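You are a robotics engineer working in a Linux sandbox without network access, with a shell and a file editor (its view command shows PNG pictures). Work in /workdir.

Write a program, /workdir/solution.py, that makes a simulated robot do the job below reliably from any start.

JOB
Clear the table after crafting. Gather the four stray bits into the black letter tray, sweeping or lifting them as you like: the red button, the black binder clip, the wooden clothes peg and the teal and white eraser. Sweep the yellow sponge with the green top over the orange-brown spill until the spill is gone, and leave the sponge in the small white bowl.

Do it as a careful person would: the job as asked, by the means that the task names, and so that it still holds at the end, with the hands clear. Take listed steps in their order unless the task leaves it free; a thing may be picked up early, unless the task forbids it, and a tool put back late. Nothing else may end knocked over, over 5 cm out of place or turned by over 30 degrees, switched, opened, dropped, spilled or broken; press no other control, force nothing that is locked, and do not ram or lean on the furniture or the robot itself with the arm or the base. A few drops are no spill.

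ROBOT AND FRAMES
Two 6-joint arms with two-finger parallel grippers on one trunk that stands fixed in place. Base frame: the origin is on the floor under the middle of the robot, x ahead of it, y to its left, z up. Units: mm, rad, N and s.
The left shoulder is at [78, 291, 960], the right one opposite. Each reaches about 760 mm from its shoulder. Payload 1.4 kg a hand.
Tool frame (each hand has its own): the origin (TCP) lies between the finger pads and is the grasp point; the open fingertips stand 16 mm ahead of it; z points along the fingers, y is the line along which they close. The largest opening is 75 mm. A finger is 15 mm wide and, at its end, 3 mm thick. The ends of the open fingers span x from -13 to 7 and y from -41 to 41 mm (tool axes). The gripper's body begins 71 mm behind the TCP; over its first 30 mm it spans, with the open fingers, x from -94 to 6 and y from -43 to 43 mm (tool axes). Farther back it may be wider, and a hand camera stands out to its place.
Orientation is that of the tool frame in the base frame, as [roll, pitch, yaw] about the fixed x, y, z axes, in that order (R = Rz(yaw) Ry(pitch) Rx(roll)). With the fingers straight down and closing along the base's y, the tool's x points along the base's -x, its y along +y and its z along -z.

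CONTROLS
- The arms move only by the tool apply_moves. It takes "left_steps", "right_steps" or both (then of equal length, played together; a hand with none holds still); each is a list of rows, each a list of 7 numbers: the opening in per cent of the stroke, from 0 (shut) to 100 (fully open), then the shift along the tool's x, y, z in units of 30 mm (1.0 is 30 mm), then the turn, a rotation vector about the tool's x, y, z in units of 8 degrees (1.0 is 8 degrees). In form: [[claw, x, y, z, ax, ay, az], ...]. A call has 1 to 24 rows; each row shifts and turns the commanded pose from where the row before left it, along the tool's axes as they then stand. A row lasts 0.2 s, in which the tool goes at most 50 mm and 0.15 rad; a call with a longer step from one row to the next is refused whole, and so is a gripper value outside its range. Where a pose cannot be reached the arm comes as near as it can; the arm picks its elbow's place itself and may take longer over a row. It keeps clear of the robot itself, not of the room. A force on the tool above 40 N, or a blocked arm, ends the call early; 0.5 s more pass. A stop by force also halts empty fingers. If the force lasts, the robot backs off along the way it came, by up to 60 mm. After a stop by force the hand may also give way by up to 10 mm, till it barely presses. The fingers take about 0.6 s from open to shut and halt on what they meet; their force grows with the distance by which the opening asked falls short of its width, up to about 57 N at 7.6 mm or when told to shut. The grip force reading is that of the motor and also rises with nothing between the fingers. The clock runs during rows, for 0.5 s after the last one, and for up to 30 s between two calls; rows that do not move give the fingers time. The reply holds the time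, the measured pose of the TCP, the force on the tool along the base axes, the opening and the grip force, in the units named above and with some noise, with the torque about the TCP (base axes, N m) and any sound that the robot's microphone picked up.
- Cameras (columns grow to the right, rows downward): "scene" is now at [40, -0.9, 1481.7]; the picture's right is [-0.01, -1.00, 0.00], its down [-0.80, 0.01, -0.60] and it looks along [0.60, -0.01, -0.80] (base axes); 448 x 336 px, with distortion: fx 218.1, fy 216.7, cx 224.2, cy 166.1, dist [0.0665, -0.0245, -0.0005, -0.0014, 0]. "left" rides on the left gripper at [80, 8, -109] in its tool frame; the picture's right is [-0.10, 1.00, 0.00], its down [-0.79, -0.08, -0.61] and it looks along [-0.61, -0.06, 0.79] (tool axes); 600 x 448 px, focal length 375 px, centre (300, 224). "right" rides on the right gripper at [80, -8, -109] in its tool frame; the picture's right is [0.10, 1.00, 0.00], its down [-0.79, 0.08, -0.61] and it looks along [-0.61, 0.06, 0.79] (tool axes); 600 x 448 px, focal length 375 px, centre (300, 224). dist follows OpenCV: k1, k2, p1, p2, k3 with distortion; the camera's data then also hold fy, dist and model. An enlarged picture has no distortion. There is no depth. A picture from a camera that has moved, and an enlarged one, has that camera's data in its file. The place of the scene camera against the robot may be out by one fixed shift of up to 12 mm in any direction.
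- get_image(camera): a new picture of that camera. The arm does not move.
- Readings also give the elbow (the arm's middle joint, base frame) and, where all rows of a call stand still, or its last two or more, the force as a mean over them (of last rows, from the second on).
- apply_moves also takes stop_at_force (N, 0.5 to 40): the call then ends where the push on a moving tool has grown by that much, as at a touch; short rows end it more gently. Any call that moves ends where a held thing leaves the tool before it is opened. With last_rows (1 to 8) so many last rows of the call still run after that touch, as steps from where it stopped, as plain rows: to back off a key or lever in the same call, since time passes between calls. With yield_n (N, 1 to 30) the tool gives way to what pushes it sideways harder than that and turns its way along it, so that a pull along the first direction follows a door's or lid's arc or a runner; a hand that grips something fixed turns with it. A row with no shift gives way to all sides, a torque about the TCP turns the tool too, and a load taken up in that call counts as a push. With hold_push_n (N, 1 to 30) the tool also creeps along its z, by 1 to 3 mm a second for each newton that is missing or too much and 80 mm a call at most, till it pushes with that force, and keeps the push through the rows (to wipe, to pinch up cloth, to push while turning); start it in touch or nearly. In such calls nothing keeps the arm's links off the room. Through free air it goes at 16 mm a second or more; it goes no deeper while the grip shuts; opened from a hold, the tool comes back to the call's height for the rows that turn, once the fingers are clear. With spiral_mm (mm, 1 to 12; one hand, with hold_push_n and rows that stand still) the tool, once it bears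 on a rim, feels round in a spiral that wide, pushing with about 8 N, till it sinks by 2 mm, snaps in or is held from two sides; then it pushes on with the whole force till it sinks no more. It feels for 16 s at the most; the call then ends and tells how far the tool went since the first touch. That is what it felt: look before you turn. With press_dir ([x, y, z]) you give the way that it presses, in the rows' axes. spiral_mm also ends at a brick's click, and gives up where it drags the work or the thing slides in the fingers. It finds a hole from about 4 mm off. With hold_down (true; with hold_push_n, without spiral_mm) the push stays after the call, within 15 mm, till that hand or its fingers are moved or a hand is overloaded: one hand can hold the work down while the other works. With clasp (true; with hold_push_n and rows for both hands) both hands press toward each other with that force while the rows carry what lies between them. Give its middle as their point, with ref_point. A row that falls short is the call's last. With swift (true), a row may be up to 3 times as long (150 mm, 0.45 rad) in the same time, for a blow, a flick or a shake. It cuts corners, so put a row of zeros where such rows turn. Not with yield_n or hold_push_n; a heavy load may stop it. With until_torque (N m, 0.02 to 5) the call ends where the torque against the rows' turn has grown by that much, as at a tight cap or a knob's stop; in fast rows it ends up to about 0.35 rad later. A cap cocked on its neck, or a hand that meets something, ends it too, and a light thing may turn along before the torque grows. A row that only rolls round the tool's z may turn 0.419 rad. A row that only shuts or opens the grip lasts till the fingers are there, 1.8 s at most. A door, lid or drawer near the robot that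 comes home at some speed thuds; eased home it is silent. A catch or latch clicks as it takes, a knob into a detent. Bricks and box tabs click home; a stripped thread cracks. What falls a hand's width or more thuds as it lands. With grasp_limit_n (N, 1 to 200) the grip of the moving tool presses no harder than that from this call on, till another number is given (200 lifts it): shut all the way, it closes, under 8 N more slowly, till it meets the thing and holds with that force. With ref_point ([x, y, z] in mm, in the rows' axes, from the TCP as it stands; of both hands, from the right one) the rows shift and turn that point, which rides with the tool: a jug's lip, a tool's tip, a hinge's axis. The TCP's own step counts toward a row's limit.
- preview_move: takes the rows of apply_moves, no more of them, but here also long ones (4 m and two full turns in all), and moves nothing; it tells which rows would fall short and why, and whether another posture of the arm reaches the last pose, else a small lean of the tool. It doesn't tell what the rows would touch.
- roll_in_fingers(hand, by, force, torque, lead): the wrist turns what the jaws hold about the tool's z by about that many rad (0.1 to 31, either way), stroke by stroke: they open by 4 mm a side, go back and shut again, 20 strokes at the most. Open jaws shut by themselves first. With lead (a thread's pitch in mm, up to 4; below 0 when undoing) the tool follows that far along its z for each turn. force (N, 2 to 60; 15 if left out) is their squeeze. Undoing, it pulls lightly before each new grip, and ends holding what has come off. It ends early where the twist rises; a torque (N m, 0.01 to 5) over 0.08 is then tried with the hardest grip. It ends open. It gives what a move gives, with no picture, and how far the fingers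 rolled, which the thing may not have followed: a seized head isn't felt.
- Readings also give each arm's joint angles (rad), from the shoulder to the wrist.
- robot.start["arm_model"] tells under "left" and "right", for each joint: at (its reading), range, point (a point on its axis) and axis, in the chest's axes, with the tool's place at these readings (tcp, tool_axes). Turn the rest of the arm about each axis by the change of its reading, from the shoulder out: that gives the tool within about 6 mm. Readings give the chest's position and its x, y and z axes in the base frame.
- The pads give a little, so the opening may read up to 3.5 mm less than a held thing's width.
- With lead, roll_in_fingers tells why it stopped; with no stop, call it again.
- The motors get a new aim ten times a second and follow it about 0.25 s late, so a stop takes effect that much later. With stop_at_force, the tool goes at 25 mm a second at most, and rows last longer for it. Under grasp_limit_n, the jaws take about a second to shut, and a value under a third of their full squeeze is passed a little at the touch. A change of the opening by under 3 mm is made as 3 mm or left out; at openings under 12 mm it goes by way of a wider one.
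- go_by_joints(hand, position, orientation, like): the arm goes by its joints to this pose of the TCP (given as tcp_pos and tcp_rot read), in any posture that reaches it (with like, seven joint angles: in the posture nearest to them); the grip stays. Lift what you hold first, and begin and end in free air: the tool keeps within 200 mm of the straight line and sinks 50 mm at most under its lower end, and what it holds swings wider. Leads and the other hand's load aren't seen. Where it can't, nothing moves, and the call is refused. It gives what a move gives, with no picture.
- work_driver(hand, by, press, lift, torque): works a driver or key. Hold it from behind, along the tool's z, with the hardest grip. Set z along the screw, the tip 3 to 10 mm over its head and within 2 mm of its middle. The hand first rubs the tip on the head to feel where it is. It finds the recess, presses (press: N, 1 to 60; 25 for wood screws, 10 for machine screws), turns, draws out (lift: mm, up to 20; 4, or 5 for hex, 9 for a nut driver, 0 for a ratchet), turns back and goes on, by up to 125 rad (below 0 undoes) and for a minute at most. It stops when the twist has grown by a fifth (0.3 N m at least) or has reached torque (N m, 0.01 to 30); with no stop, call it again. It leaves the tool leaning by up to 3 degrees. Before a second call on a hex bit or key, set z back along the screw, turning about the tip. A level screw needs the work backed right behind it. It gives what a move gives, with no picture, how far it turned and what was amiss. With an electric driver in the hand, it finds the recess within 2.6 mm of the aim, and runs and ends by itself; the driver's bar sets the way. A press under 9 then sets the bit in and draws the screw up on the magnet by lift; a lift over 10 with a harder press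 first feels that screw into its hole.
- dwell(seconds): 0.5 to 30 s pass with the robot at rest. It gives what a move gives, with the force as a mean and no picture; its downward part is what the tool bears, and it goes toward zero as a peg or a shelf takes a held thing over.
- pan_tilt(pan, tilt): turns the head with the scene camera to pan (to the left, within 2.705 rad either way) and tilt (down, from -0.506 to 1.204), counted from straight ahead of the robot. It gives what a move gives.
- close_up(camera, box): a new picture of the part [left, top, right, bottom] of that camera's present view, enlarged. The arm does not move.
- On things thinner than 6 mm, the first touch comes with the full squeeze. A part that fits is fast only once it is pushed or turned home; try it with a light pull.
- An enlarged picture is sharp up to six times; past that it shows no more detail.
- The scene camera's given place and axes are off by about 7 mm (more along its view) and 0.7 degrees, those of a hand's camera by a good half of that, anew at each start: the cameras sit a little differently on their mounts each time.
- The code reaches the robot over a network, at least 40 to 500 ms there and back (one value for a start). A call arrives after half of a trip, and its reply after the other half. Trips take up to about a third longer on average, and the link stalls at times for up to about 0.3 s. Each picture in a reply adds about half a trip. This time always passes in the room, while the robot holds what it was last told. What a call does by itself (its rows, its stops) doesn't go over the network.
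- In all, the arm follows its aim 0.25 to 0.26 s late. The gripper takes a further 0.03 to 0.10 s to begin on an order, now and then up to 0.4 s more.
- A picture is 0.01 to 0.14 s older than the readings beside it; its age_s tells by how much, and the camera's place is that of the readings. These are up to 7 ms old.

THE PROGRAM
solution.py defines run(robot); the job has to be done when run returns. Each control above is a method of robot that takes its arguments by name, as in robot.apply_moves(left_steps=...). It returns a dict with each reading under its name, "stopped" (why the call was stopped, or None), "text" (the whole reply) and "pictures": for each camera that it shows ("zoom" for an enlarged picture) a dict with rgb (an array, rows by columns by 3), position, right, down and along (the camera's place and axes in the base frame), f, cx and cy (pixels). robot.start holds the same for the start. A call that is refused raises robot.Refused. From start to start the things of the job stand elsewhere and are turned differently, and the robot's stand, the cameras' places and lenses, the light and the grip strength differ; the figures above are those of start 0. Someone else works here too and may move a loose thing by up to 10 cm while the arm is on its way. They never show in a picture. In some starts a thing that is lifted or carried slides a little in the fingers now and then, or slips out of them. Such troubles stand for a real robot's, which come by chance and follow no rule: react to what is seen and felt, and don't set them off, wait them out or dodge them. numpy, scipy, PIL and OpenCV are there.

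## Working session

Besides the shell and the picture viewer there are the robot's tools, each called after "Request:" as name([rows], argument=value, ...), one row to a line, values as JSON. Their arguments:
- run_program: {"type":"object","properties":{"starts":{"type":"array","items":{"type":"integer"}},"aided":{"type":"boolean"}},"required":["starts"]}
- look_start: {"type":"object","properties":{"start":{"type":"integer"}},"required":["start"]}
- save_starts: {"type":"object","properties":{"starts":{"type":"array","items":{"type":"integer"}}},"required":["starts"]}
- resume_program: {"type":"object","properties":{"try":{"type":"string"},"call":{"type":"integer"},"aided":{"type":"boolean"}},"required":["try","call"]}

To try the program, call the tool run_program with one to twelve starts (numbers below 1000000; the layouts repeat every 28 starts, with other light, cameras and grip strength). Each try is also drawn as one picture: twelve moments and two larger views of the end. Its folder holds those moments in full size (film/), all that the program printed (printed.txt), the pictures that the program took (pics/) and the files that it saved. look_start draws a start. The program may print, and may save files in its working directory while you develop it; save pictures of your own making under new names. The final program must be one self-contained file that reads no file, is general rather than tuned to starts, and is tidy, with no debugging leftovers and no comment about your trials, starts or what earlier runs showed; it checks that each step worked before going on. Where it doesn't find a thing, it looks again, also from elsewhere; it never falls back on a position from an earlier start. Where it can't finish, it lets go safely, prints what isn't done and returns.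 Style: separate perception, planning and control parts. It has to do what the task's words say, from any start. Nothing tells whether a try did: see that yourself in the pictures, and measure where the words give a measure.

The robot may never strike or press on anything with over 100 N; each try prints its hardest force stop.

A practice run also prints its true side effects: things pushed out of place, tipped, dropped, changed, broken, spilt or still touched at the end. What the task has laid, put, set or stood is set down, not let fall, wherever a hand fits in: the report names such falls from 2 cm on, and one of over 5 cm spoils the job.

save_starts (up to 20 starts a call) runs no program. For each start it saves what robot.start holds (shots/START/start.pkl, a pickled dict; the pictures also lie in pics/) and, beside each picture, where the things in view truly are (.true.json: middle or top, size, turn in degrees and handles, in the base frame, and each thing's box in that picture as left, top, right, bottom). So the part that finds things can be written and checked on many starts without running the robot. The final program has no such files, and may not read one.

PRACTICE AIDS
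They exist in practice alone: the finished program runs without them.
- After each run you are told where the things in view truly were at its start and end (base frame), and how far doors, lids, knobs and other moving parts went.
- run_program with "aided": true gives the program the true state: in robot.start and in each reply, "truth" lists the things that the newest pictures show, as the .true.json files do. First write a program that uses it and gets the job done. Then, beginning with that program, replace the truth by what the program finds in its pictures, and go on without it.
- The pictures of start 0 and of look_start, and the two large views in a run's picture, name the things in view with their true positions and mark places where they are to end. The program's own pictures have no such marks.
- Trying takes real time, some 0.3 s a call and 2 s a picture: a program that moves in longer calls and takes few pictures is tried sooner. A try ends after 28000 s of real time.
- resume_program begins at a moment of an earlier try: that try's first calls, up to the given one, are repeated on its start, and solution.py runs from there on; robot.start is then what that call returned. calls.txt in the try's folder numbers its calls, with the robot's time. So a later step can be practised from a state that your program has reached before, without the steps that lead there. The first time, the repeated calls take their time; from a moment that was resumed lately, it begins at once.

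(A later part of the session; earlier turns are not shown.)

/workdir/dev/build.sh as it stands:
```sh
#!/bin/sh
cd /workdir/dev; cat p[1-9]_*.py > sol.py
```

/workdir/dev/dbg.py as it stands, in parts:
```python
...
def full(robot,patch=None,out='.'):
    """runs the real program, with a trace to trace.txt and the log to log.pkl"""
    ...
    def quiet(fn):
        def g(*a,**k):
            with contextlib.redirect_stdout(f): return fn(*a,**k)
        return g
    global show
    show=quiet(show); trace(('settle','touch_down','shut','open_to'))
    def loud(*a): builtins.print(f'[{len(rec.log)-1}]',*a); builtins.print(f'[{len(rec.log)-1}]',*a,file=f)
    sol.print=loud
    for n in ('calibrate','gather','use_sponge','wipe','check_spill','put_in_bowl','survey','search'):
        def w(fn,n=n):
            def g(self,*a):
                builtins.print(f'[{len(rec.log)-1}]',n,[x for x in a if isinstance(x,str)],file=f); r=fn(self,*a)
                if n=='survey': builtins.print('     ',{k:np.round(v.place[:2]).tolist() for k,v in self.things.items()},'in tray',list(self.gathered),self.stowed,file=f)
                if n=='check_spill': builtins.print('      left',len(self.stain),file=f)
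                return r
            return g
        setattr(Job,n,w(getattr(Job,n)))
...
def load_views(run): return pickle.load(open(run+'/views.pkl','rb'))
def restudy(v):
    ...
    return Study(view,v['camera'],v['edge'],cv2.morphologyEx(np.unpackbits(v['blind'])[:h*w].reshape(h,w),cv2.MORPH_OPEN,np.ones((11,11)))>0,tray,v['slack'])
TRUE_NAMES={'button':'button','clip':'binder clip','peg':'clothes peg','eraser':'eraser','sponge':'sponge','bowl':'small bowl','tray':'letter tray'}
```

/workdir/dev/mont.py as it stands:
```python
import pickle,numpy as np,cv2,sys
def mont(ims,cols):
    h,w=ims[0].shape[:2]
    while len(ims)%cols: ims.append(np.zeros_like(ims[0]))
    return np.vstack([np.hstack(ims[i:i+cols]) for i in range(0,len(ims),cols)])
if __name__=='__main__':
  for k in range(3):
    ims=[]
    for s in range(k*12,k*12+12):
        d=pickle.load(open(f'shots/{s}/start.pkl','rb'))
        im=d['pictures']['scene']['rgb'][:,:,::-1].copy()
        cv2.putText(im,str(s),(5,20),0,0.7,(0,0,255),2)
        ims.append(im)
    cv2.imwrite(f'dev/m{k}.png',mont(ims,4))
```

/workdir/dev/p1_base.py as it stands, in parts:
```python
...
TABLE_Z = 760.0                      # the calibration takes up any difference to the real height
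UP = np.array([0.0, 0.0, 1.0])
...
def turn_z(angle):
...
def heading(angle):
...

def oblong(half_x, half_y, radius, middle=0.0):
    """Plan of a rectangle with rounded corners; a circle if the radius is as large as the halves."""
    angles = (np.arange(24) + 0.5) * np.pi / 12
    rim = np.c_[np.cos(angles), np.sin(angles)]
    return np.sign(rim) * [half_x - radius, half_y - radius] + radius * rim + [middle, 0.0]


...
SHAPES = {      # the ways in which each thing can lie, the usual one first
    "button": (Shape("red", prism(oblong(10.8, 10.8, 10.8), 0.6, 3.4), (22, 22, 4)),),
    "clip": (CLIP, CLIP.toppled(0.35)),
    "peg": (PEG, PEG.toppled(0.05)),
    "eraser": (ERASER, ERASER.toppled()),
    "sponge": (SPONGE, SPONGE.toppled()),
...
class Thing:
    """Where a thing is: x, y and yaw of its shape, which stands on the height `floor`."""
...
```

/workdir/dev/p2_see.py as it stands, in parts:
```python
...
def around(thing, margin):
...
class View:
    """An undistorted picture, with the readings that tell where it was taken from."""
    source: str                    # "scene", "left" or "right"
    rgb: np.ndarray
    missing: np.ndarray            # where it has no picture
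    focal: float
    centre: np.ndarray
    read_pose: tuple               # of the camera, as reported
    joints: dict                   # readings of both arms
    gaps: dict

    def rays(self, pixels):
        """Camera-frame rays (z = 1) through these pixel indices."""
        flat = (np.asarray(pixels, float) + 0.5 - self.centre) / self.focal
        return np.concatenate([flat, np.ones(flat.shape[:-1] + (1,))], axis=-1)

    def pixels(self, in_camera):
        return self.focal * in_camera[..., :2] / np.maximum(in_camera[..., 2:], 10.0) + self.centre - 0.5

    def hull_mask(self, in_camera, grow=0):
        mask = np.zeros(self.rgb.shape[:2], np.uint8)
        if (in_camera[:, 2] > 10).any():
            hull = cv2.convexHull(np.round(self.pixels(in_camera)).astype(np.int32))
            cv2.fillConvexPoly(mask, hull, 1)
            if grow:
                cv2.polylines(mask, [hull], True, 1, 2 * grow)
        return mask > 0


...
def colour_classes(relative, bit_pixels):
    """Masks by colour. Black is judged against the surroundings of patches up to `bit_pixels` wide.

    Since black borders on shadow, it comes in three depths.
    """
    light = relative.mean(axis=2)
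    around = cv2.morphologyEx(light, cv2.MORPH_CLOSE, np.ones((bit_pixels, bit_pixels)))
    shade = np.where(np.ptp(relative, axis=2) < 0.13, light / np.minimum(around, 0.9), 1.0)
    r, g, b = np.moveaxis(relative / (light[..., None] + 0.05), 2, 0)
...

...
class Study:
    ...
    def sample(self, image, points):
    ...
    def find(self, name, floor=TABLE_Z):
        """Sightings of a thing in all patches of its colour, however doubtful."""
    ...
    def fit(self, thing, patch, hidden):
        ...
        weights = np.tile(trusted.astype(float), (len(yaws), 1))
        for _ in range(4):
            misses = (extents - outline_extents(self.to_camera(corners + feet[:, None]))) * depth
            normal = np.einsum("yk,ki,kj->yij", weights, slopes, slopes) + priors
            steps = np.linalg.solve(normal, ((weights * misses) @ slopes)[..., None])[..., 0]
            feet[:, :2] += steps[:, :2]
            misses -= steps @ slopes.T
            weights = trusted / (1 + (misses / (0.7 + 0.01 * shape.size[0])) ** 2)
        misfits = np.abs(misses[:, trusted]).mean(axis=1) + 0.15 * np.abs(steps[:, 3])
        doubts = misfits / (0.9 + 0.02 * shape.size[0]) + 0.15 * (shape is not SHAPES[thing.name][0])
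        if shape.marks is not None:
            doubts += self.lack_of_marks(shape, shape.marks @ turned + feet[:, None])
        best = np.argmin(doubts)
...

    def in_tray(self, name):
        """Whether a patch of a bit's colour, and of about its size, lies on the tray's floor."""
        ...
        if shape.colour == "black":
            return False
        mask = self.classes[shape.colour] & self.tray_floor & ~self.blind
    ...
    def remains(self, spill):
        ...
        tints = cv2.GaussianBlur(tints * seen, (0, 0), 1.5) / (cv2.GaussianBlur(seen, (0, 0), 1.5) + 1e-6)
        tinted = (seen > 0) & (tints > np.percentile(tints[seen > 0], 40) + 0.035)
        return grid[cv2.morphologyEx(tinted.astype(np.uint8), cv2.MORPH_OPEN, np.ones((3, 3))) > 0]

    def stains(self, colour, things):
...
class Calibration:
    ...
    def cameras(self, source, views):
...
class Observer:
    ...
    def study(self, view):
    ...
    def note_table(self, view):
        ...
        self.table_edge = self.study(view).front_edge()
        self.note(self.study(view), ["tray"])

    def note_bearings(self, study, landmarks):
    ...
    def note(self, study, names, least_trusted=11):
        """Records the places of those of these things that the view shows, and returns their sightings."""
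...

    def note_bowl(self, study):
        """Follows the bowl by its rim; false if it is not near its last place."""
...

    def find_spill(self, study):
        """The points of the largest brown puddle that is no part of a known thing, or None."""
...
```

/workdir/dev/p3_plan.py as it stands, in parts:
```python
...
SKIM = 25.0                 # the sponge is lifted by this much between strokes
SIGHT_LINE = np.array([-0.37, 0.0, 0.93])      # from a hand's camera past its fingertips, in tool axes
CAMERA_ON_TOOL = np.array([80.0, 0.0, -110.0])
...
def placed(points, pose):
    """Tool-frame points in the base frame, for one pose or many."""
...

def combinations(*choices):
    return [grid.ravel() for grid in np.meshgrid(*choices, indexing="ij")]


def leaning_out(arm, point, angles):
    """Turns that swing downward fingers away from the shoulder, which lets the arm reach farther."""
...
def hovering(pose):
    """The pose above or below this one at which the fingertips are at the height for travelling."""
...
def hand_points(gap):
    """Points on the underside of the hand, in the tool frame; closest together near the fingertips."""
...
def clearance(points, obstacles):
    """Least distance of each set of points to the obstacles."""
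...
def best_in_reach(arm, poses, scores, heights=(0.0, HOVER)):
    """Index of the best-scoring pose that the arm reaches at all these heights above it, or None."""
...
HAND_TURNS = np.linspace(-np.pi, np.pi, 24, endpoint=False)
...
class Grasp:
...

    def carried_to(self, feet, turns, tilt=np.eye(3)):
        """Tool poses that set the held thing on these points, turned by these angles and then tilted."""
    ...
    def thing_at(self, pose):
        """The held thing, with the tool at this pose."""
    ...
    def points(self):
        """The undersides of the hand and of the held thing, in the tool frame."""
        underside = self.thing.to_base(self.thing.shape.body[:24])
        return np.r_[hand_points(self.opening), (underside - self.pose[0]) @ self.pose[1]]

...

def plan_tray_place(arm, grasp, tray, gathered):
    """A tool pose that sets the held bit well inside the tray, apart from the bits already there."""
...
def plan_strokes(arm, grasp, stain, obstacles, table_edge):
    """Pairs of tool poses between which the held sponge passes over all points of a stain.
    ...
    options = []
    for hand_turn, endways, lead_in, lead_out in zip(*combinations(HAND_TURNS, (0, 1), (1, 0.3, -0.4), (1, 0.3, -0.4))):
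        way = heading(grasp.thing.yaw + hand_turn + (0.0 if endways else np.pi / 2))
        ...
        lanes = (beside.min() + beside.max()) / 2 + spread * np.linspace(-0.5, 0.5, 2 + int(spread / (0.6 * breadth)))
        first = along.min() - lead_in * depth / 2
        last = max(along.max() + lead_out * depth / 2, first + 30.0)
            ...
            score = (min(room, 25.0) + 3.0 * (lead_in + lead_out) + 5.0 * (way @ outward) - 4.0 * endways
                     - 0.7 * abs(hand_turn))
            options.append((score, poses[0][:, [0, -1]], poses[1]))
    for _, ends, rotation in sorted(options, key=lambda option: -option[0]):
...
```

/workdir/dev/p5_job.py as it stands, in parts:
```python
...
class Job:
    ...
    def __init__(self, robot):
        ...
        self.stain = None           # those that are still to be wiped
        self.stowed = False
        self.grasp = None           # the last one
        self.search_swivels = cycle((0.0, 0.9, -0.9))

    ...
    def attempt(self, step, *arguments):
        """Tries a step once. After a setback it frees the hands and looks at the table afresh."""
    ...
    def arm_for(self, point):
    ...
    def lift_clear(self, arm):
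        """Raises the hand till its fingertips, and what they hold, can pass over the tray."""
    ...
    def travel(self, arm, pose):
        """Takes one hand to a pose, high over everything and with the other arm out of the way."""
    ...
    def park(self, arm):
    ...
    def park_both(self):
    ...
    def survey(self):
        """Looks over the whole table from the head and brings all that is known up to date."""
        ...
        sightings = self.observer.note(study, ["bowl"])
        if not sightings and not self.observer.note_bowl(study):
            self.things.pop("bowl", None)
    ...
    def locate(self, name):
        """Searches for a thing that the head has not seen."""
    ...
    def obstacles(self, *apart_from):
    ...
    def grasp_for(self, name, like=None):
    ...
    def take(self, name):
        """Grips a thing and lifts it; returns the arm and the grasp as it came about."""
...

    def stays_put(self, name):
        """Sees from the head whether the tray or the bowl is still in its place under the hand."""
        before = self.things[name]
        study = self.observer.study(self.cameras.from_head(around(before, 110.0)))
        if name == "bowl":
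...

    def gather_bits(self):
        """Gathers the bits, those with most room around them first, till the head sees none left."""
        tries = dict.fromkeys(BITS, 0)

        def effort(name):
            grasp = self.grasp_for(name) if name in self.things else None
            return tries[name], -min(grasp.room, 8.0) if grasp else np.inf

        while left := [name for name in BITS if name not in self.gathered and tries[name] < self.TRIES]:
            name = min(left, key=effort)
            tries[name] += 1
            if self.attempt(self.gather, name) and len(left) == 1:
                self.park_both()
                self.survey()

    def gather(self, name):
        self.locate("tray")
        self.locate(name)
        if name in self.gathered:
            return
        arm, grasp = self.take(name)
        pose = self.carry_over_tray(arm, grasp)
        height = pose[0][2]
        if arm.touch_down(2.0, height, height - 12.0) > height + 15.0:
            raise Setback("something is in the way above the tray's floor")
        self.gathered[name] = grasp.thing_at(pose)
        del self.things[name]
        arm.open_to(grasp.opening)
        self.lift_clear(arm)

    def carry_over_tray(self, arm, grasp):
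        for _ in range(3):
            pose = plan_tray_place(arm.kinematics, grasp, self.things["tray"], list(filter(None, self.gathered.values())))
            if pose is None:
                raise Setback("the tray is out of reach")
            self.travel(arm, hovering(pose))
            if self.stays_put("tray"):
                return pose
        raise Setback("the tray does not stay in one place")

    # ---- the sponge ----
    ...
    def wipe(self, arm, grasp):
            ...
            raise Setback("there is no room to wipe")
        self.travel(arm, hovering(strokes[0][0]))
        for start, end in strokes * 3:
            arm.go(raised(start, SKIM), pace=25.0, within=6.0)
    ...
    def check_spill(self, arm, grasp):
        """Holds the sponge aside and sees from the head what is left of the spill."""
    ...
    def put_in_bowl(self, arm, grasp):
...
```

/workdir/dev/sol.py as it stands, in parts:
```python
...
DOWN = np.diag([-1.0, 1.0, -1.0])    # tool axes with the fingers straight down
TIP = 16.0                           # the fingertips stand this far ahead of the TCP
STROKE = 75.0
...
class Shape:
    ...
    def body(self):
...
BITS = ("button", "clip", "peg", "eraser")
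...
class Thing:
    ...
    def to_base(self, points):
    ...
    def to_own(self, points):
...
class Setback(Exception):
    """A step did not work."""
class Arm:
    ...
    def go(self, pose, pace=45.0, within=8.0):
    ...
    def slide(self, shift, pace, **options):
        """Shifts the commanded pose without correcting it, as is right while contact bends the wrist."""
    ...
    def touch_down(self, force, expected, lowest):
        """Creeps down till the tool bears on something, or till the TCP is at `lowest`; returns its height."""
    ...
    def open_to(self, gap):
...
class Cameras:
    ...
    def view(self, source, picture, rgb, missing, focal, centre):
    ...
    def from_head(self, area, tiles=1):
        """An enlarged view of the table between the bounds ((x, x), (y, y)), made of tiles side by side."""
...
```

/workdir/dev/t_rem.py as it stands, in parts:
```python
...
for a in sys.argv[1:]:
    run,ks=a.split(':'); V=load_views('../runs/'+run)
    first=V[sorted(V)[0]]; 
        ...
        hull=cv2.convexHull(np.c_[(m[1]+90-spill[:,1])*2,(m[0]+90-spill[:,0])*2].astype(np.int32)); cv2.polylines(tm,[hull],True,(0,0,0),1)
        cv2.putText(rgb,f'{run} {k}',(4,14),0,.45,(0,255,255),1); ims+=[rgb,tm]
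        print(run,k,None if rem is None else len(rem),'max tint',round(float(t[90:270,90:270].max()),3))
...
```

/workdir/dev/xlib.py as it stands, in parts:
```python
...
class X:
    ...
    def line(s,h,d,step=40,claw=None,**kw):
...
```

View /workdir/dev/v.png

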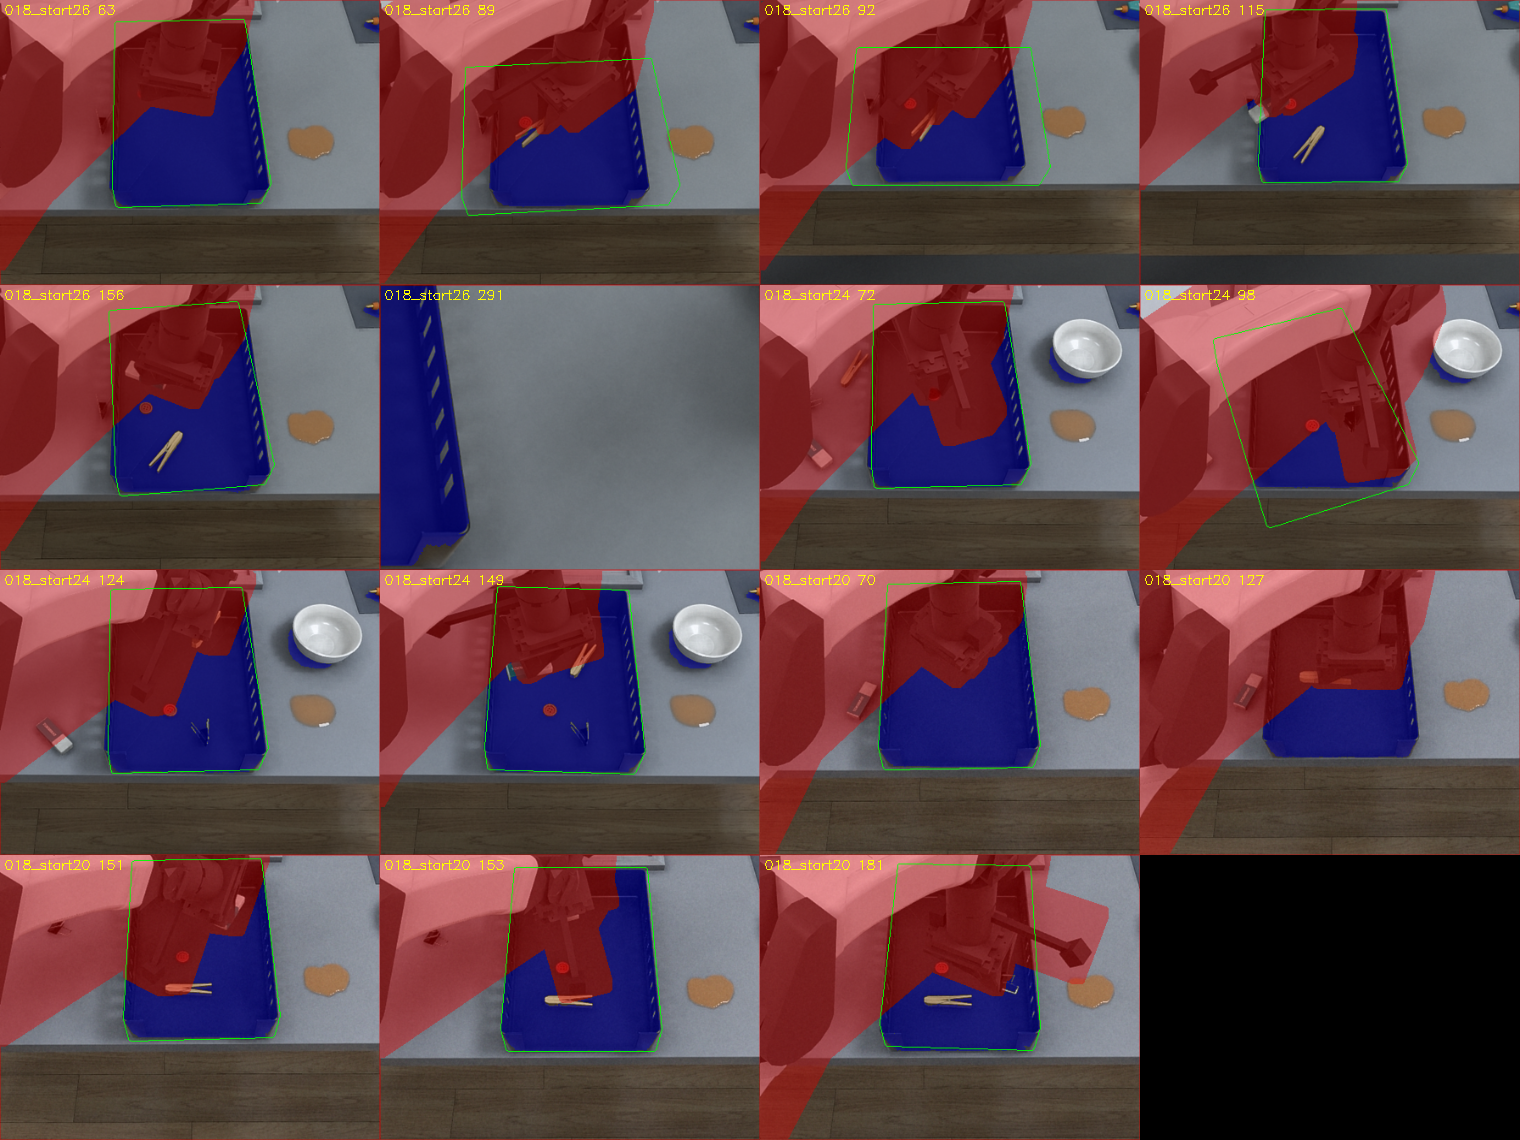

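```bash
cd /workdir/dev; python - <<'E'
import re
s=open('p2_see.py').read()
new='''    def find_walls(self, tray):
        """The tray near its last place, told by the dark edges of its walls, as when much of it is hidden; or None."""
        length, width, height = tray.shape.size
        normals = np.repeat(heading(np.arange(4) * np.pi / 2), 12, axis=0)
        edge = (normals / 2 + np.cross(UP, normals) * np.tile(np.linspace(-0.45, 0.45, 12), 4)[:, None])
        darkness = cv2.GaussianBlur(np.clip((0.62 - self.light) / 0.25, 0.0, 1.0), (0, 0), 1.0)
        for pitch, count in ((7.0, 16), (2.5, 4), (1.0, 4)):
            steps = pitch * np.arange(-count, count + 1)
            places = tray.place + np.stack(combinations(steps, steps, steps[::2] / 250.0), axis=1)
            turned = turn_z(places[:, 2]).transpose(0, 2, 1)
            points = edge * (length, width, 0.0) @ turned + np.c_[places[:, :2], np.full(len(places), TABLE_Z)][:, None]
            outward = normals @ turned * (1.5 + 0.7 * pitch)
            points[..., 2] += height * (np.sum((self.position - points) * outward, axis=-1) < 0.0)
            votes = (self.sample(darkness, points - outward) - self.sample(darkness, points + outward)).mean(axis=1)
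            tray = replace(tray, place=places[np.argmax(votes)])
        self.votes = votes.max()
        return tray if votes.max() > 0.15 else None

    def in_tray(self, name):'''
s=s.replace('    def in_tray(self, name):',new)
open('p2_see.py','w').write(s)
s=open('p3_plan.py').read()
c='''def combinations(*choices):
    return [grid.ravel() for grid in np.meshgrid(*choices, indexing="ij")]


'''
s=s.replace(c,''); open('p3_plan.py','w').write(s)
s=open('p1_base.py').read()
s=s.replace('def oblong(',c+'def oblong(',1); open('p1_base.py','w').write(s)
E
sh build.sh; cat > t_tray.py <<'E'
from dbg import *
rng=np.random.default_rng(0)
for run in sys.argv[1:]:
    V=load_views('../runs/'+run)
    for k,v in V.items():
        if v['view']['source']!='scene' or v['tray'] is None or k<45: continue
        st=restudy(v)
        if st.view.rgb.shape[1]<900 and st.tray.mean()<0.2: continue
        t=next((t for t in v['truth'] if t['name']=='letter tray'),None)
        if t is None: continue
        true=np.r_[t['centre'][:2],np.radians(t['yaw']+90)]; out=[]
        for d in (0,1,1):
            a=rng.uniform(0,6.28); t0=time.process_time()
            r=st.find_walls(Thing('tray',SHAPES['tray'][0],true+d*np.r_[80*np.cos(a),80*np.sin(a),rng.uniform(-.3,.3)]))
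            out.append('None' if r is None else f"{(r.place-true)*[1,1,57.3]} v{st.votes:.2f}")
        S=st.find('tray') if st.view.rgb.shape[1]>900 else []
        print(run,k,*out,[(s.thing.place-true)[:2] for s in S],f'{time.process_time()-t0:.1f}s')
E
python t_tray.py 018_start26 018_start24 018_start20 017_start1 017_start3 | awk '{ if (n[$1]++<11) print }'
```

```text
018_start26 45 [7.  0.  0.5] v0.61 [6.4 0.4 0.1] v0.61 [ 6.3  0.2 -0.2] v0.63 [array([ 210.8, -431.7]), array([ 8.3, -2.2])] 0.1s
018_start26 48 [7.  0.  0.5] v0.60 [ 6.9 -0.5  0.1] v0.61 [ 6.5  0.2 -0.4] v0.62 [array([ 188.1, -396.2]), array([ 7.9, -2.2])] 0.1s
018_start26 63 [8. 0. 0.] v0.52 [7.6 0.2 0.1] v0.52 [ 7.5 -0.3  0.1] v0.53 [] 0.1s
018_start26 89 [8. 0. 0.] v0.46 [7.7 0.2 0.4] v0.45 [ 8.1 -0.2  0.5] v0.46 [] 0.1s
018_start26 92 [8.5 0.  0.5] v0.44 [ 8.5 -0.2  0.5] v0.44 [7.8 0.  0.4] v0.44 [] 0.1s
018_start26 115 [8. 0. 0.] v0.46 [ 6.4 -0.5  0.1] v0.45 [ 6.5 -0.1 -0.1] v0.48 [] 0.1s
018_start26 136 [7.  0.  0.5] v0.60 [ 7.6  0.1 -0.1] v0.60 [ 7.4  0.4 -0.2] v0.61 [array([ 8.8, -1.5])] 0.1s
018_start26 139 [7.  0.  0.5] v0.61 [6.9 0.4 0.1] v0.60 [7.  0.7 0.3] v0.61 [array([ 212.1, -431.5]), array([ 8.7, -1.5])] 0.1s
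018_start26 156 [8.  0.  0.5] v0.51 [7.8 0.1 0.4] v0.51 [ 7.9 -0.2  0.4] v0.51 [] 0.1s
018_start26 169 [7.  0.  0.5] v0.60 [6.9 0.2 0.6] v0.61 [ 6.8 -0.1  0.2] v0.60 [array([ 207.5, -425.6]), array([ 8.7, -1.5])] 0.2s
018_start26 178 [7.  0.  0.5] v0.60 [6.9 0.2 0.5] v0.62 [7.5 0.3 0.6] v0.60 [array([ 157.6, -393.4]), array([ 8.7, -1.4])] 0.1s
018_start24 50 [ 0.  -4.5  0. ] v0.57 [-0.4 -4.2  0.1] v0.59 [ 0.1 -4.1  0.1] v0.57 [array([-0.3, -6.6])] 0.2s
018_start24 53 [ 0.  -4.5  0. ] v0.57 [-0.3 -4.1  0.3] v0.60 [-0.1 -5.6  0.3] v0.59 [array([-0.2, -6.6])] 0.2s
018_start24 72 [ 1.  -4.5  0. ] v0.59 [ 0.9 -4.8  0.2] v0.59 [ 1.5 -4.4 -0.5] v0.56 [] 0.1s
018_start24 98 [ 0.  -4.5 -0.5] v0.41 [ 0.3 -4.8 -0.9] v0.40 [-0.4 -4.8 -0. ] v0.41 [] 0.1s
018_start24 124 [ 0.  -4.5  0. ] v0.52 [-0.9 -5.1  0.3] v0.52 [ 0.1 -4.9  0.6] v0.54 [] 0.1s
018_start24 149 [ 0.  -4.5  0.5] v0.58 [ 0.4 -5.1  0.2] v0.57 [ 0.6 -5.9  0.5] v0.58 [] 0.1s
018_start24 160 [-1.  -4.5  0. ] v0.68 [-0.8 -4.2 -0.2] v0.67 [-1.  -4.9  0.1] v0.68 [array([ 0.4, -6. ])] 0.1s
018_start24 336 [-1.  -4.5  0. ] v0.67 [-1.3 -4.5 -0.2] v0.67 [-0.4 -4.6  0.1] v0.68 [array([ 0.3, -5.9])] 0.1s
018_start20 49 [ 3.  -3.5  0.5] v0.54 [ 4.4 -3.6  0.3] v0.54 [ 2.9 -3.7  0.3] v0.54 [array([-0.8, -5. ])] 0.1s
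018_start20 52 [ 3.  -3.5  0.5] v0.55 [ 2.9 -4.  -0.1] v0.54 [ 2.8 -3.7  0.5] v0.55 [array([-0.4, -4.6])] 0.1s
018_start20 70 [ 3.5 -3.5  0. ] v0.52 [ 4.  -3.5  0.1] v0.53 [ 3.2 -3.5  0.2] v0.51 [] 0.1s
018_start20 108 [-4.  -3.5  0. ] v0.52 [-4.7 -3.5  0.6] v0.52 [-4.4 -3.4  0.4] v0.51 [array([-11.4,  -2.9])] 0.1s
018_start20 127 [ 3.5 -3.   0.7] v0.49 [ 3.5 -3.3  0.9] v0.49 [ 2.9 -2.8  0.4] v0.48 [] 0.1s
018_start20 151 [ 3.5 -3.5  0.5] v0.49 [ 3.7 -3.   0.3] v0.50 [ 2.9 -3.1  0.5] v0.48 [] 0.1s
018_start20 153 [ 3.5 -2.5  0.5] v0.52 [ 3.2 -3.5  0.2] v0.55 [ 3.  -3.4  0.4] v0.53 [] 0.1s
018_start20 181 [ 3.5 -3.5  0.9] v0.48 [ 3.8 -3.2  0.7] v0.49 [ 3.2 -4.6  0.3] v0.49 [] 0.1s
018_start20 192 [ 2.5 -3.5  0.5] v0.61 [ 2.6 -3.4  0.7] v0.61 [ 2.3 -3.3  0. ] v0.60 [array([ 1.4, -4.8])] 0.1s
018_start20 385 [ 2.5 -3.5  0.5] v0.61 [ 2.7 -3.9  0.7] v0.60 [ 2.5 -3.7  0.6] v0.60 [array([ 1.1, -4.9])] 0.1s
017_start1 49 [2.  4.5 0. ] v0.56 [2.4 3.9 0.2] v0.54 [2.6 4.4 0.3] v0.53 [array([4.5, 2.2])] 0.1s
017_start1 52 [2.  4.5 0. ] v0.57 [2.6 4.1 0.3] v0.53 [ 1.7  4.2 -0.2] v0.56 [array([4.5, 2.2])] 0.1s
017_start1 70 [9.5 4.  0.5] v0.44 [10.   4.5  0.5] v0.44 [9.9 4.2 0.3] v0.45 [] 0.1s
017_start1 92 [2.  4.5 0. ] v0.56 [1.9 4.9 0.1] v0.55 [ 1.6  4.2 -0. ] v0.54 [array([4.4, 2.9])] 0.1s
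017_start1 109 [9.5 4.5 0.5] v0.49 [9.8 4.9 0.5] v0.49 [9.8 4.7 0.5] v0.49 [] 0.1s
017_start1 147 [2.  4.5 0. ] v0.57 [ 2.1  4.2 -0.2] v0.57 [ 1.9  4.9 -0.3] v0.56 [array([4.5, 2.7])] 0.1s
017_start1 163 [2.  4.5 0. ] v0.58 [1.7 5.1 0.2] v0.53 [1.8 4.7 0. ] v0.56 [array([4.2, 2.7])] 0.1s
017_start1 193 [2.  4.5 0. ] v0.58 [ 2.4  4.3 -0.1] v0.52 [2.4 4.8 0.1] v0.53 [array([4.1, 2.7])] 0.1s
017_start1 208 [2.  4.5 0. ] v0.58 [2.3 4.6 0.3] v0.54 [2.5 4.3 0.2] v0.53 [array([4.2, 2.7])] 0.1s
017_start1 238 [2.  4.5 0. ] v0.57 [1.8 3.9 0.1] v0.54 [2.3 4.5 0. ] v0.55 [array([4.5, 2.7])] 0.1s
017_start1 253 [2.  4.5 0. ] v0.58 [ 2.   5.  -0.2] v0.57 [2.4 4.1 0.1] v0.53 [array([4.1, 2.7])] 0.1s
017_start3 51 [0.  3.5 1.1] v0.56 [1.3 3.4 0.5] v0.57 [1.  3.1 0.7] v0.58 [array([-2.4,  2.2])] 0.1s
017_start3 54 [0.  3.5 1.1] v0.56 [-0.6  3.3  0.6] v0.57 [0.3 3.7 1.1] v0.57 [array([-4.1,  1.9])] 0.1s
017_start3 73 [0.  3.5 0.7] v0.54 [0.  3.  0.9] v0.53 [-0.4  3.8  0.7] v0.53 [] 0.1s
017_start3 95 [-6.5  3.5  1.1] v0.55 [-7.2  2.8  0.7] v0.57 [-7.1  3.3  0.7] v0.58 [array([-6.4,  1.5])] 0.1s
017_start3 111 [0.  3.5 0.7] v0.57 [-0.6  2.7  0.7] v0.56 [-0.3  3.2  1.2] v0.58 [] 0.1s
017_start3 138 [0.  3.5 1.1] v0.51 [-1.   3.1  0.9] v0.52 [-0.3  2.9  0.5] v0.52 [] 0.1s
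017_start3 155 [-7.5  2.5  0.7] v0.57 [-7.   2.4  0.7] v0.58 [-7.4  2.6  0.7] v0.58 [array([-6.6,  1.3])] 0.1s
017_start3 164 [-7.5  2.5  0.7] v0.57 [-7.4  2.5  0.8] v0.57 [-6.8  2.9  0.6] v0.58 [array([-5.5,  1.1])] 0.1s
017_start3 173 [-7.5  2.5  0.7] v0.57 [-6.8  2.8  0.8] v0.57 [-6.8  2.7  0.6] v0.57 [array([-6.5,  1.3])] 0.1s
017_start3 182 [-7.5  2.5  0.7] v0.57 [-7.3  2.6  0.6] v0.57 [-7.1  3.   0.5] v0.60 [array([-6.6,  1.4])] 0.1s
017_start3 274 [-7.5  2.5  0.7] v0.57 [-7.6  2.7  1. ] v0.56 [-6.8  2.8  0.8] v0.57 [array([ 128.9, -381.9]), array([-6.9,  1.6])] 0.1s
```

```bash
cd /workdir/dev; python - <<'E'
from dbg import *
from mont import mont
ims=[]
for run,ks in (('018_start20',(52,108)),('017_start3',(54,95,155)),('017_start1',(70,))):
    V=load_views('../runs/'+run)
    for k in ks:
        v=V[k]; st=restudy(v); t=next(t for t in v['truth'] if t['name']=='letter tray'); print(run,k,t['centre'],v['edge'],st.position,v['view']['read_pose'][0])
        m=t['centre']
        g=np.stack(np.broadcast_arrays(m[0]+np.arange(330,-230,-1.)[:,None],m[1]+np.arange(200,-200,-1.),TABLE_Z),axis=-1)
        im=np.ascontiguousarray(np.clip(st.sample(st.relative,g)[...,::-1]*170,0,255)).astype(np.uint8)
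        cv2.line(im,(0,480),(60,480),(0,255,0),1); cv2.line(im,(0,int(330+m[0]-v['edge'])),(400,int(330+m[0]-v['edge'])),(0,0,255),1)
        cv2.putText(im,f'{run} {k}',(4,14),0,.45,(0,255,255),1); ims.append(im)
cv2.imwrite('v.png',mont(ims,3))
E
```

```text
018_start20 52 [490.0, 0.0, 792.0] 341.0 [  29.3    2.3 1474.7] [  34.7    0.  1475.9]
018_start20 108 [488.0, 2.0, 792.0] 341.0 [  29.3    2.3 1474.7] [  34.7    0.  1475.9]
017_start3 54 [490.0, 0.0, 792.0] 338.0 [  36.5   -1.2 1473.4] [  34.5    0.1 1475.7]
017_start3 95 [488.0, 2.0, 792.0] 338.0 [  36.5   -1.2 1473.4] [  34.5    0.1 1475.7]
017_start3 155 [488.0, 2.0, 792.0] 338.0 [  36.5   -1.2 1473.4] [  34.5    0.1 1475.7]
017_start1 70 [477.0, -76.0, 792.0] 346.0 [  39.5   -0.7 1466.1] [  34.5   -0.  1475.8]
```

View /workdir/dev/v.png

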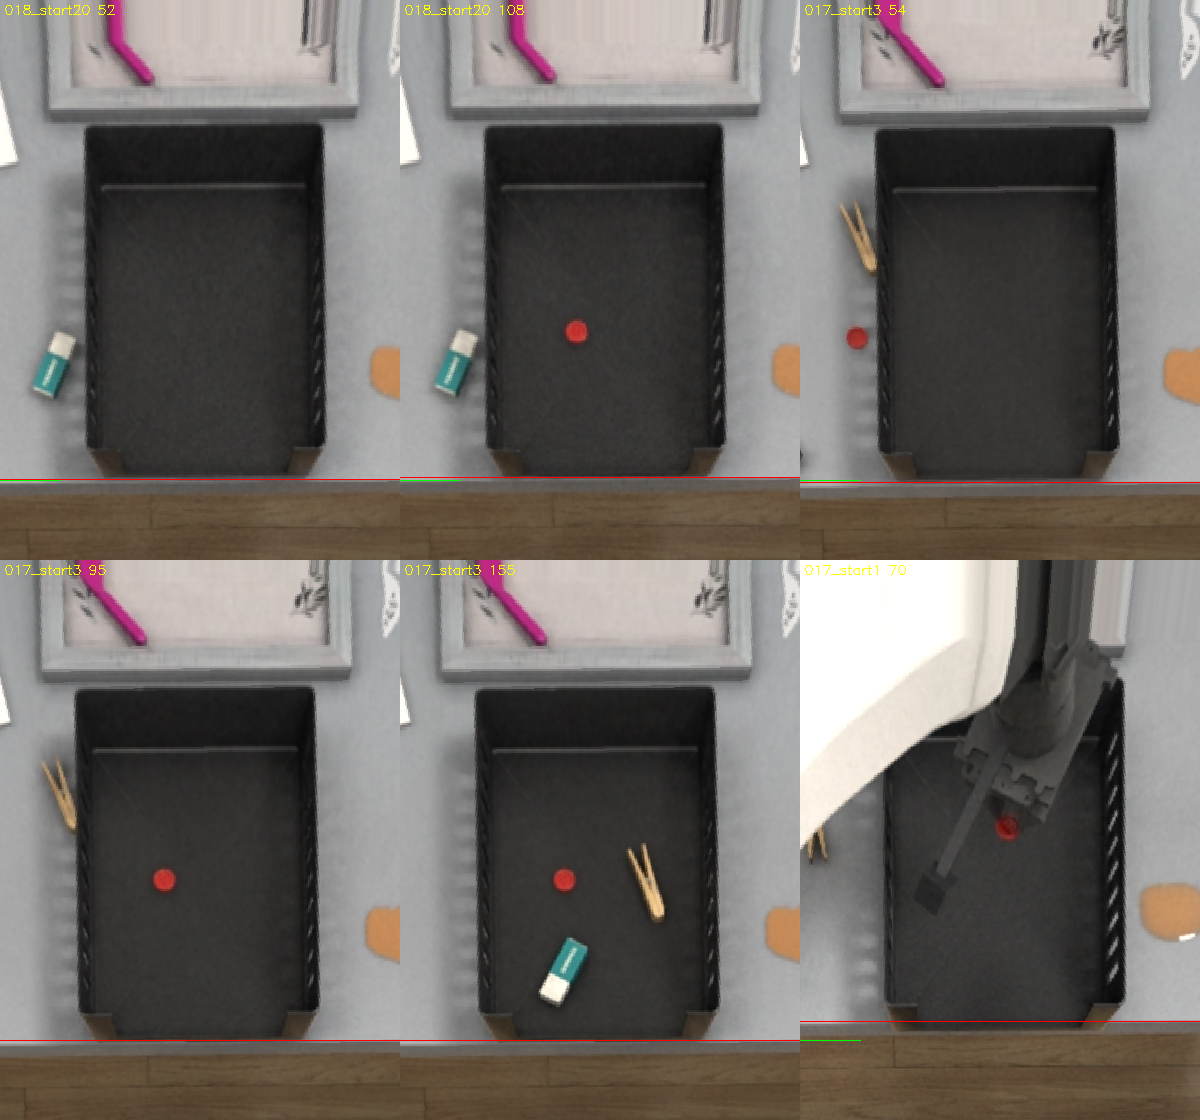

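```bash
cd /workdir/dev; cat > ed.py <<'E'
"""sub(file, old, new): exact, unique replacement"""
def sub(f,a,b):
    s=open('/workdir/dev/'+f).read(); assert s.count(a)==1,(f,s.count(a),a[:70]); open('/workdir/dev/'+f,'w').write(s.replace(a,b))
def between(f,a,b,new):
    s=open('/workdir/dev/'+f).read(); assert s.count(a)==1,(f,s.count(a),a[:70]); i=s.index(a); j=s.index(b,i+len(a)) if b else len(s); open('/workdir/dev/'+f,'w').write(s[:i]+new+s[j:])
E
python - <<'E'
from ed import *
between('p2_see.py','    def find_walls(self, tray):','    def in_tray(','''    def find_walls(self, tray):
        """The tray near its last place, told by its walls' dark edges alone, as when much of it is hidden; or None."""
        length, width, height = tray.shape.size
        normals = np.repeat(heading(np.arange(4) * np.pi / 2), 12, axis=0)
        along = np.tile(np.linspace(-0.45, 0.45, 12), 4)[:, None]
        walls = (normals / 2 + np.cross(UP, normals) * along) * (length, width, 0.0)
        darkness = cv2.GaussianBlur(np.clip((0.62 - self.light) / 0.25, 0.0, 1.0), (0, 0), 1.0)
        for pitch, count in ((7.0, 16), (2.5, 4), (1.0, 4)):
            steps = pitch * np.arange(-count, count + 1)
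            places = tray.place + np.stack(combinations(steps, steps, steps[::2] / 250.0), axis=1)
            turned = turn_z(places[:, 2]).transpose(0, 2, 1)
            points = walls @ turned + (places * (1, 1, 0) + UP * TABLE_Z)[:, None]
            outward = normals @ turned * (1.5 + 0.7 * pitch)
            facing = np.sum((self.position - points) * outward, axis=-1) > 0.0     # these walls show their foot
            points[..., 2] += height * ~facing
            contrast = self.sample(darkness, points - outward) - self.sample(darkness, points + outward)
            votes = np.mean(contrast * np.where(facing, 0.5, 1.0), axis=1)
            tray = replace(tray, place=places[np.argmax(votes)])
        return tray if votes.max() > 0.15 else None

''')
sub('p2_see.py','''        self.note(self.study(view), ["tray"])
''','''        study = self.study(view)
        self.note(study, ["tray"])
        self.follow(study, "tray")
''')
between('p2_see.py','    def note_bowl(self, study):','    def find_spill','''    def follow(self, study, name):
        """Follows the tray or the bowl by its edges; false if it is not near its last place."""
        find = study.find_walls if name == "tray" else study.find_rim
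        thing = find(self.things[name]) if name in self.things else None
        if thing is not None:
            self.things[name] = thing
        return thing is not None

''')
sub('p2_see.py','''        tinted = (seen > 0) & (tints > np.percentile(tints[seen > 0], 40) + 0.035)
        return grid[cv2.morphologyEx(tinted.astype(np.uint8), cv2.MORPH_OPEN, np.ones((3, 3))) > 0]
''','''        return grid[(seen > 0) & (tints > np.percentile(tints[seen > 0], 40) + 0.04)]
''')
sub('p5_job.py','not self.observer.note_bowl(study)','not self.observer.follow(study, "bowl")')
between('p5_job.py','        study = self.observer.study(self.cameras.from_head(around(before, 110.0)))','            return False','''        self.observer.follow(self.observer.study(self.cameras.from_head(around(before, 110.0))), name)
        if np.linalg.norm(self.things[name].foot - before.foot) > 12.0:
''')
# denser underside
sub('p3_plan.py','''        underside = self.thing.to_base(self.thing.shape.body[:24])
''','''        corners = self.thing.shape.body[:24]
        underside = self.thing.to_base(np.concatenate([corners * (share, 1, 1) for share in (1.0, 0.6, 0.2)]))
''')
sub('p3_plan.py','def plan_tray_place(','''def plan_nudge(arm, thing, tray):
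    """Two tool poses between which the open fingers, passing over a bit, slide the tray away from it; or None."""
    halves, own = np.array(tray.shape.size[:2]) / 2, tray.to_own(thing.foot)[:2]
    side = np.arange(2) == np.argmax(np.abs(own) - halves)
    way = turn_z(tray.yaw) @ np.r_[-np.sign(own) * side, 0.0]
    wall = tray.to_base(np.r_[np.where(side, np.sign(own) * halves, np.clip(own, 45 - halves, halves - 45)), 36.0])
    yaws, leans = combinations(tray.yaw + HAND_TURNS, np.arange(0.0, 0.65, 0.1))
    rotations = leaning_out(arm, wall, leans) @ turn_z(yaws) @ DOWN
    points = placed(hand_points(STROKE), (wall - TIP * rotations[..., 2], rotations))
    ahead = np.where(points[..., 2] < tray.floor + tray.shape.size[2] + 5.0, (points - wall) @ way, 0.0).max(axis=1)
    ends = wall - TIP * rotations[..., 2] + np.outer(NUDGE - ahead, way)
    best = best_in_reach(arm, (ends, rotations), -ahead - 20.0 * leans)
    return None if best is None else [(ends[best] - back * way, rotations[best]) for back in (NUDGE + 15.0, 0.0)]


def plan_tray_place(''')
sub('p3_plan.py','SIGHT_LINE = ','NUDGE = 15.0                # the tray is slid this far from a bit that lies against it\nSIGHT_LINE = ')
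between('p3_plan.py','    for hand_turn, endways, lead_in','        first = along.min()','''    leads = (1.0, 0.3, -0.4)
    for hand_turn, endways, lead_in, lead_out, trust in zip(*combinations(HAND_TURNS, (0, 1), leads, leads, (0.4, 0.7))):
        way = heading(grasp.thing.yaw + hand_turn + (0.0 if endways else np.pi / 2))
        way *= 1.0 if way @ outward > 0 else -1.0
        across = np.cross(UP, way)
        depth, breadth = (length, width) if endways else (width, length)
        along, beside = stain @ way, stain @ across
        spread = max(np.ptp(beside) - trust * breadth, 10.0)      # only the sponge's middle is trusted to wipe
        lanes = (beside.min() + beside.max()) / 2 + spread * np.linspace(-0.5, 0.5, 3 + int(spread / breadth))
''')
sub('p3_plan.py','''                     - 0.7 * abs(hand_turn))
''','''                     - 0.7 * abs(hand_turn) - 40.0 * trust)
''')
between('p5_job.py','    def gather_bits(self):','    def carry_over_tray','''    def gather_bits(self):
        """Gathers the bits, those with most room around them first, till the head sees none left."""
        tries = dict.fromkeys(BITS, 0)

        def effort(name):
            grasp = self.grasp_for(name) if name in self.things else None
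            return tries[name], -min(grasp.room, 8.0) if grasp else np.inf

        while left := [name for name in BITS if name not in self.gathered and tries[name] < self.TRIES]:
            name = min(left, key=effort)
            tries[name] += 1
            if self.attempt(self.gather, name, 3.0 * tries[name]) and len(left) == 1:
                self.park_both()
                self.survey()

    def gather(self, name, least_room):
        self.locate("tray")
        self.locate(name)
        if name in self.gathered:
            return
        self.make_room(name, least_room)
        arm, grasp = self.take(name)
        pose = self.carry_over_tray(arm, grasp)
        height = pose[0][2]
        if arm.touch_down(2.0, height, height - 12.0) > height + 15.0:
            raise Setback("something is in the way above the tray's floor")
        self.gathered[name] = grasp.thing_at(pose)
        del self.things[name]
        self.release(arm)

    def make_room(self, name, least_room):
        """Slides the tray a little aside if a bit lies too close to its wall for the fingers."""
        thing, tray, grasp = self.things[name], self.things["tray"], self.grasp_for(name)
        cramped = grasp.room_from([tray]) < least_room if grasp else tray.beside(thing.foot) < 30.0
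        arm = self.arm_for(thing.foot)
        poses = plan_nudge(arm.kinematics, thing, tray) if cramped and self.nudges_left else None
        if poses is None:
            return
        self.nudges_left -= 1
        start, end = poses
        self.travel(arm, hovering(start))
        arm.open_to(STROKE)
        for pose in (start, end, start):
            arm.go(pose, pace=8.0, within=4.0)
        self.park(arm)
        self.survey()
        self.locate(name)

''')
sub('p5_job.py','''        self.stowed = False
''','''        self.stowed = False
        self.nudges_left = 2        # which keeps the tray near its place
''')
sub('p5_job.py','''    def stays_put(self, name):''','''    def release(self, arm):
        """Lets go of a bit that has touched down. The hand first takes its weight off, so that it drags nothing."""
        arm.slide(UP * 4.0, 4.0)
        arm.open_to(arm.gap + 14.0)
        self.lift_clear(arm)

    def stays_put(self, name):''')
sub('p3_plan.py','''    def carried_to(self''','''    def room_from(self, obstacles):
        return clearance(placed(hand_points(self.opening), self.pose), obstacles)

    def carried_to(self''')
between('p5_job.py','''        for _ in range(4):
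            if not self.wiped:''','        self.travel(arm, hovering(strokes[0][0]))','''        for _ in range(4):
            strokes = None if self.wiped else plan_strokes(arm.kinematics, grasp, self.stain, self.obstacles("sponge"),
                                                           self.observer.table_edge)
            if strokes is None:
                break
            self.wipe(arm, strokes)
            self.check_spill(arm, grasp)
        self.put_in_bowl(arm, grasp)

    def wipe(self, arm, strokes):
''')
sub('p5_job.py','strokes * 3','strokes * 2')
E
sh build.sh; sed -i "s/'calibrate','gather',/'calibrate','gather','make_room',/" dbg.py; grep -n "def around" -A2 p2_see.py; time python t_plan.py 26 12 18 14 19 7 2 24 20 3
```

```text
16:def around(thing, margin):
17-    return bounds(thing.to_base(thing.shape.body), margin)
18-
--
263:        def around_all(radius, way):
264-            row, column = np.round(42 + radius * way[:2] / pitch).astype(int)
265-            return light[row:row + 2 * reach + 1, column:column + 2 * reach + 1]
26 b:r49 l0 t0 | c:r3 l23 t0 | p:r86 l0 t0 | e:r95 l0 t0 | s:r54 l0 3x122 t0 a2 | s:r48 l0 3x122 t0 a2 | s:r82 l0 3x122 t0 a2 | s:r40 l0 3x122 t0 a2 9s
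12 b:r43 l0 t0 | c:r5 l0 t0 | p:r14 l10 t0 | e:r32 l0 t0 | s:r15 l2 3x122 t0 a2 | s:r21 l2 3x80 t0 a2 | s:r58 l2 3x80 t0 a2 | s:r36 l2 3x80 t0 a2 9s
18 b:r22 l0 t0 | c:r7 l26 t0 | p:r48 l0 t0 | e:r23 l0 t0 | s:r34 l0 3x122 t0 a2 | s:r40 l0 3x122 t0 a2 | s:r63 l0 3x122 t0 a2 | s:r28 l0 3x122 t0 a2 10s
14 b:r30 l0 t0 | c:r9 l15 t0 | p:r97 l0 t0 | e:r44 l0 t0 | s:r48 l0 3x122 t0 a2 | s:r62 l0 3x122 t0 a2 | s:r85 l0 3x122 t0 a2 | s:r40 l0 3x122 t0 a2 10s
19 b:r15 l0 t0 | c:r9 l6 t0 | p:r15 l11 t0 | e:r21 l0 t0 | s:r33 l17 3x81 t0 a2 | s:r18 l17 3x80 t0 a2 | s:r23 l17 3x122 t0 a2 | s:r25 l17 3x122 t0 a2 10s
7 b:r9 l6 t0 | c:r16 l17 t0 | p:r70 l0 t0 | e:r18 l23 t0 | s:r65 l23 3x122 t0 a2 | s:r47 l23 3x122 t0 a2 | s:r52 l23 3x122 t0 a2 | s:r44 l23 3x122 t0 a2 11s
2 b:r10 l6 t0 | c:r26 l0 t0 | p:r34 l0 t0 | e:r74 l0 t0 | s:r26 l2 3x122 t0 a2 | s:r74 l2 3x122 t0 a2 | s:r58 l2 3x122 t0 a2 | s:r43 l2 3x122 t0 a2 10s
24 b:r14 l11 t0 | c:r13 l26 t0 | p:r14 l41 t0 | e:r23 l11 t0 | s:r100 l0 3x91 t0 a2 | s:r100 l0 3x91 t0 a2 | s:r100 l0 3x102 t3 a2 | s:r100 l0 3x102 t0 a2 10s
20 b:r15 l0 t0 | c:r21 l0 t0 | p:r16 l0 t0 | e:r12 l42 t0 | s:r16 l0 3x122 t0 a2 | s:r65 l0 3x122 t0 a2 | s:r36 l0 3x122 t0 a2 | s:r17 l0 3x122 t0 a2 11s
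3 b:r16 l0 t0 | c:r18 l17 t0 | e:r83 l0 t0 | s:r27 l17 3x122 t0 a2 | s:r27 l17 3x122 t0 a2 | s:r19 l17 3x122 t0 a2 | s:r18 l17 3x122 t0 a2 10s
real	1m40.827s
user	1m38.689s
sys	0m2.205s
```

```bash
cd /workdir/dev; python - <<'E'
from ed import *
sub('p5_job.py','''        if name in self.gathered:
            return
        self.make_room(name, least_room)
''','''        if name in self.things:
            self.make_room(name, least_room)
        if name in self.gathered:
            return
''')
sub('p2_see.py','''    around = cv2.morphologyEx(light''','''    nearby = cv2.morphologyEx(light''')
sub('p2_see.py','np.minimum(around, 0.9)','np.minimum(nearby, 0.9)')
E
sh build.sh; cat ../solution.py
```

```text
import sys; sys.path.insert(0,'/workdir/dev')
import dbg
def run(robot): dbg.full(robot)
```

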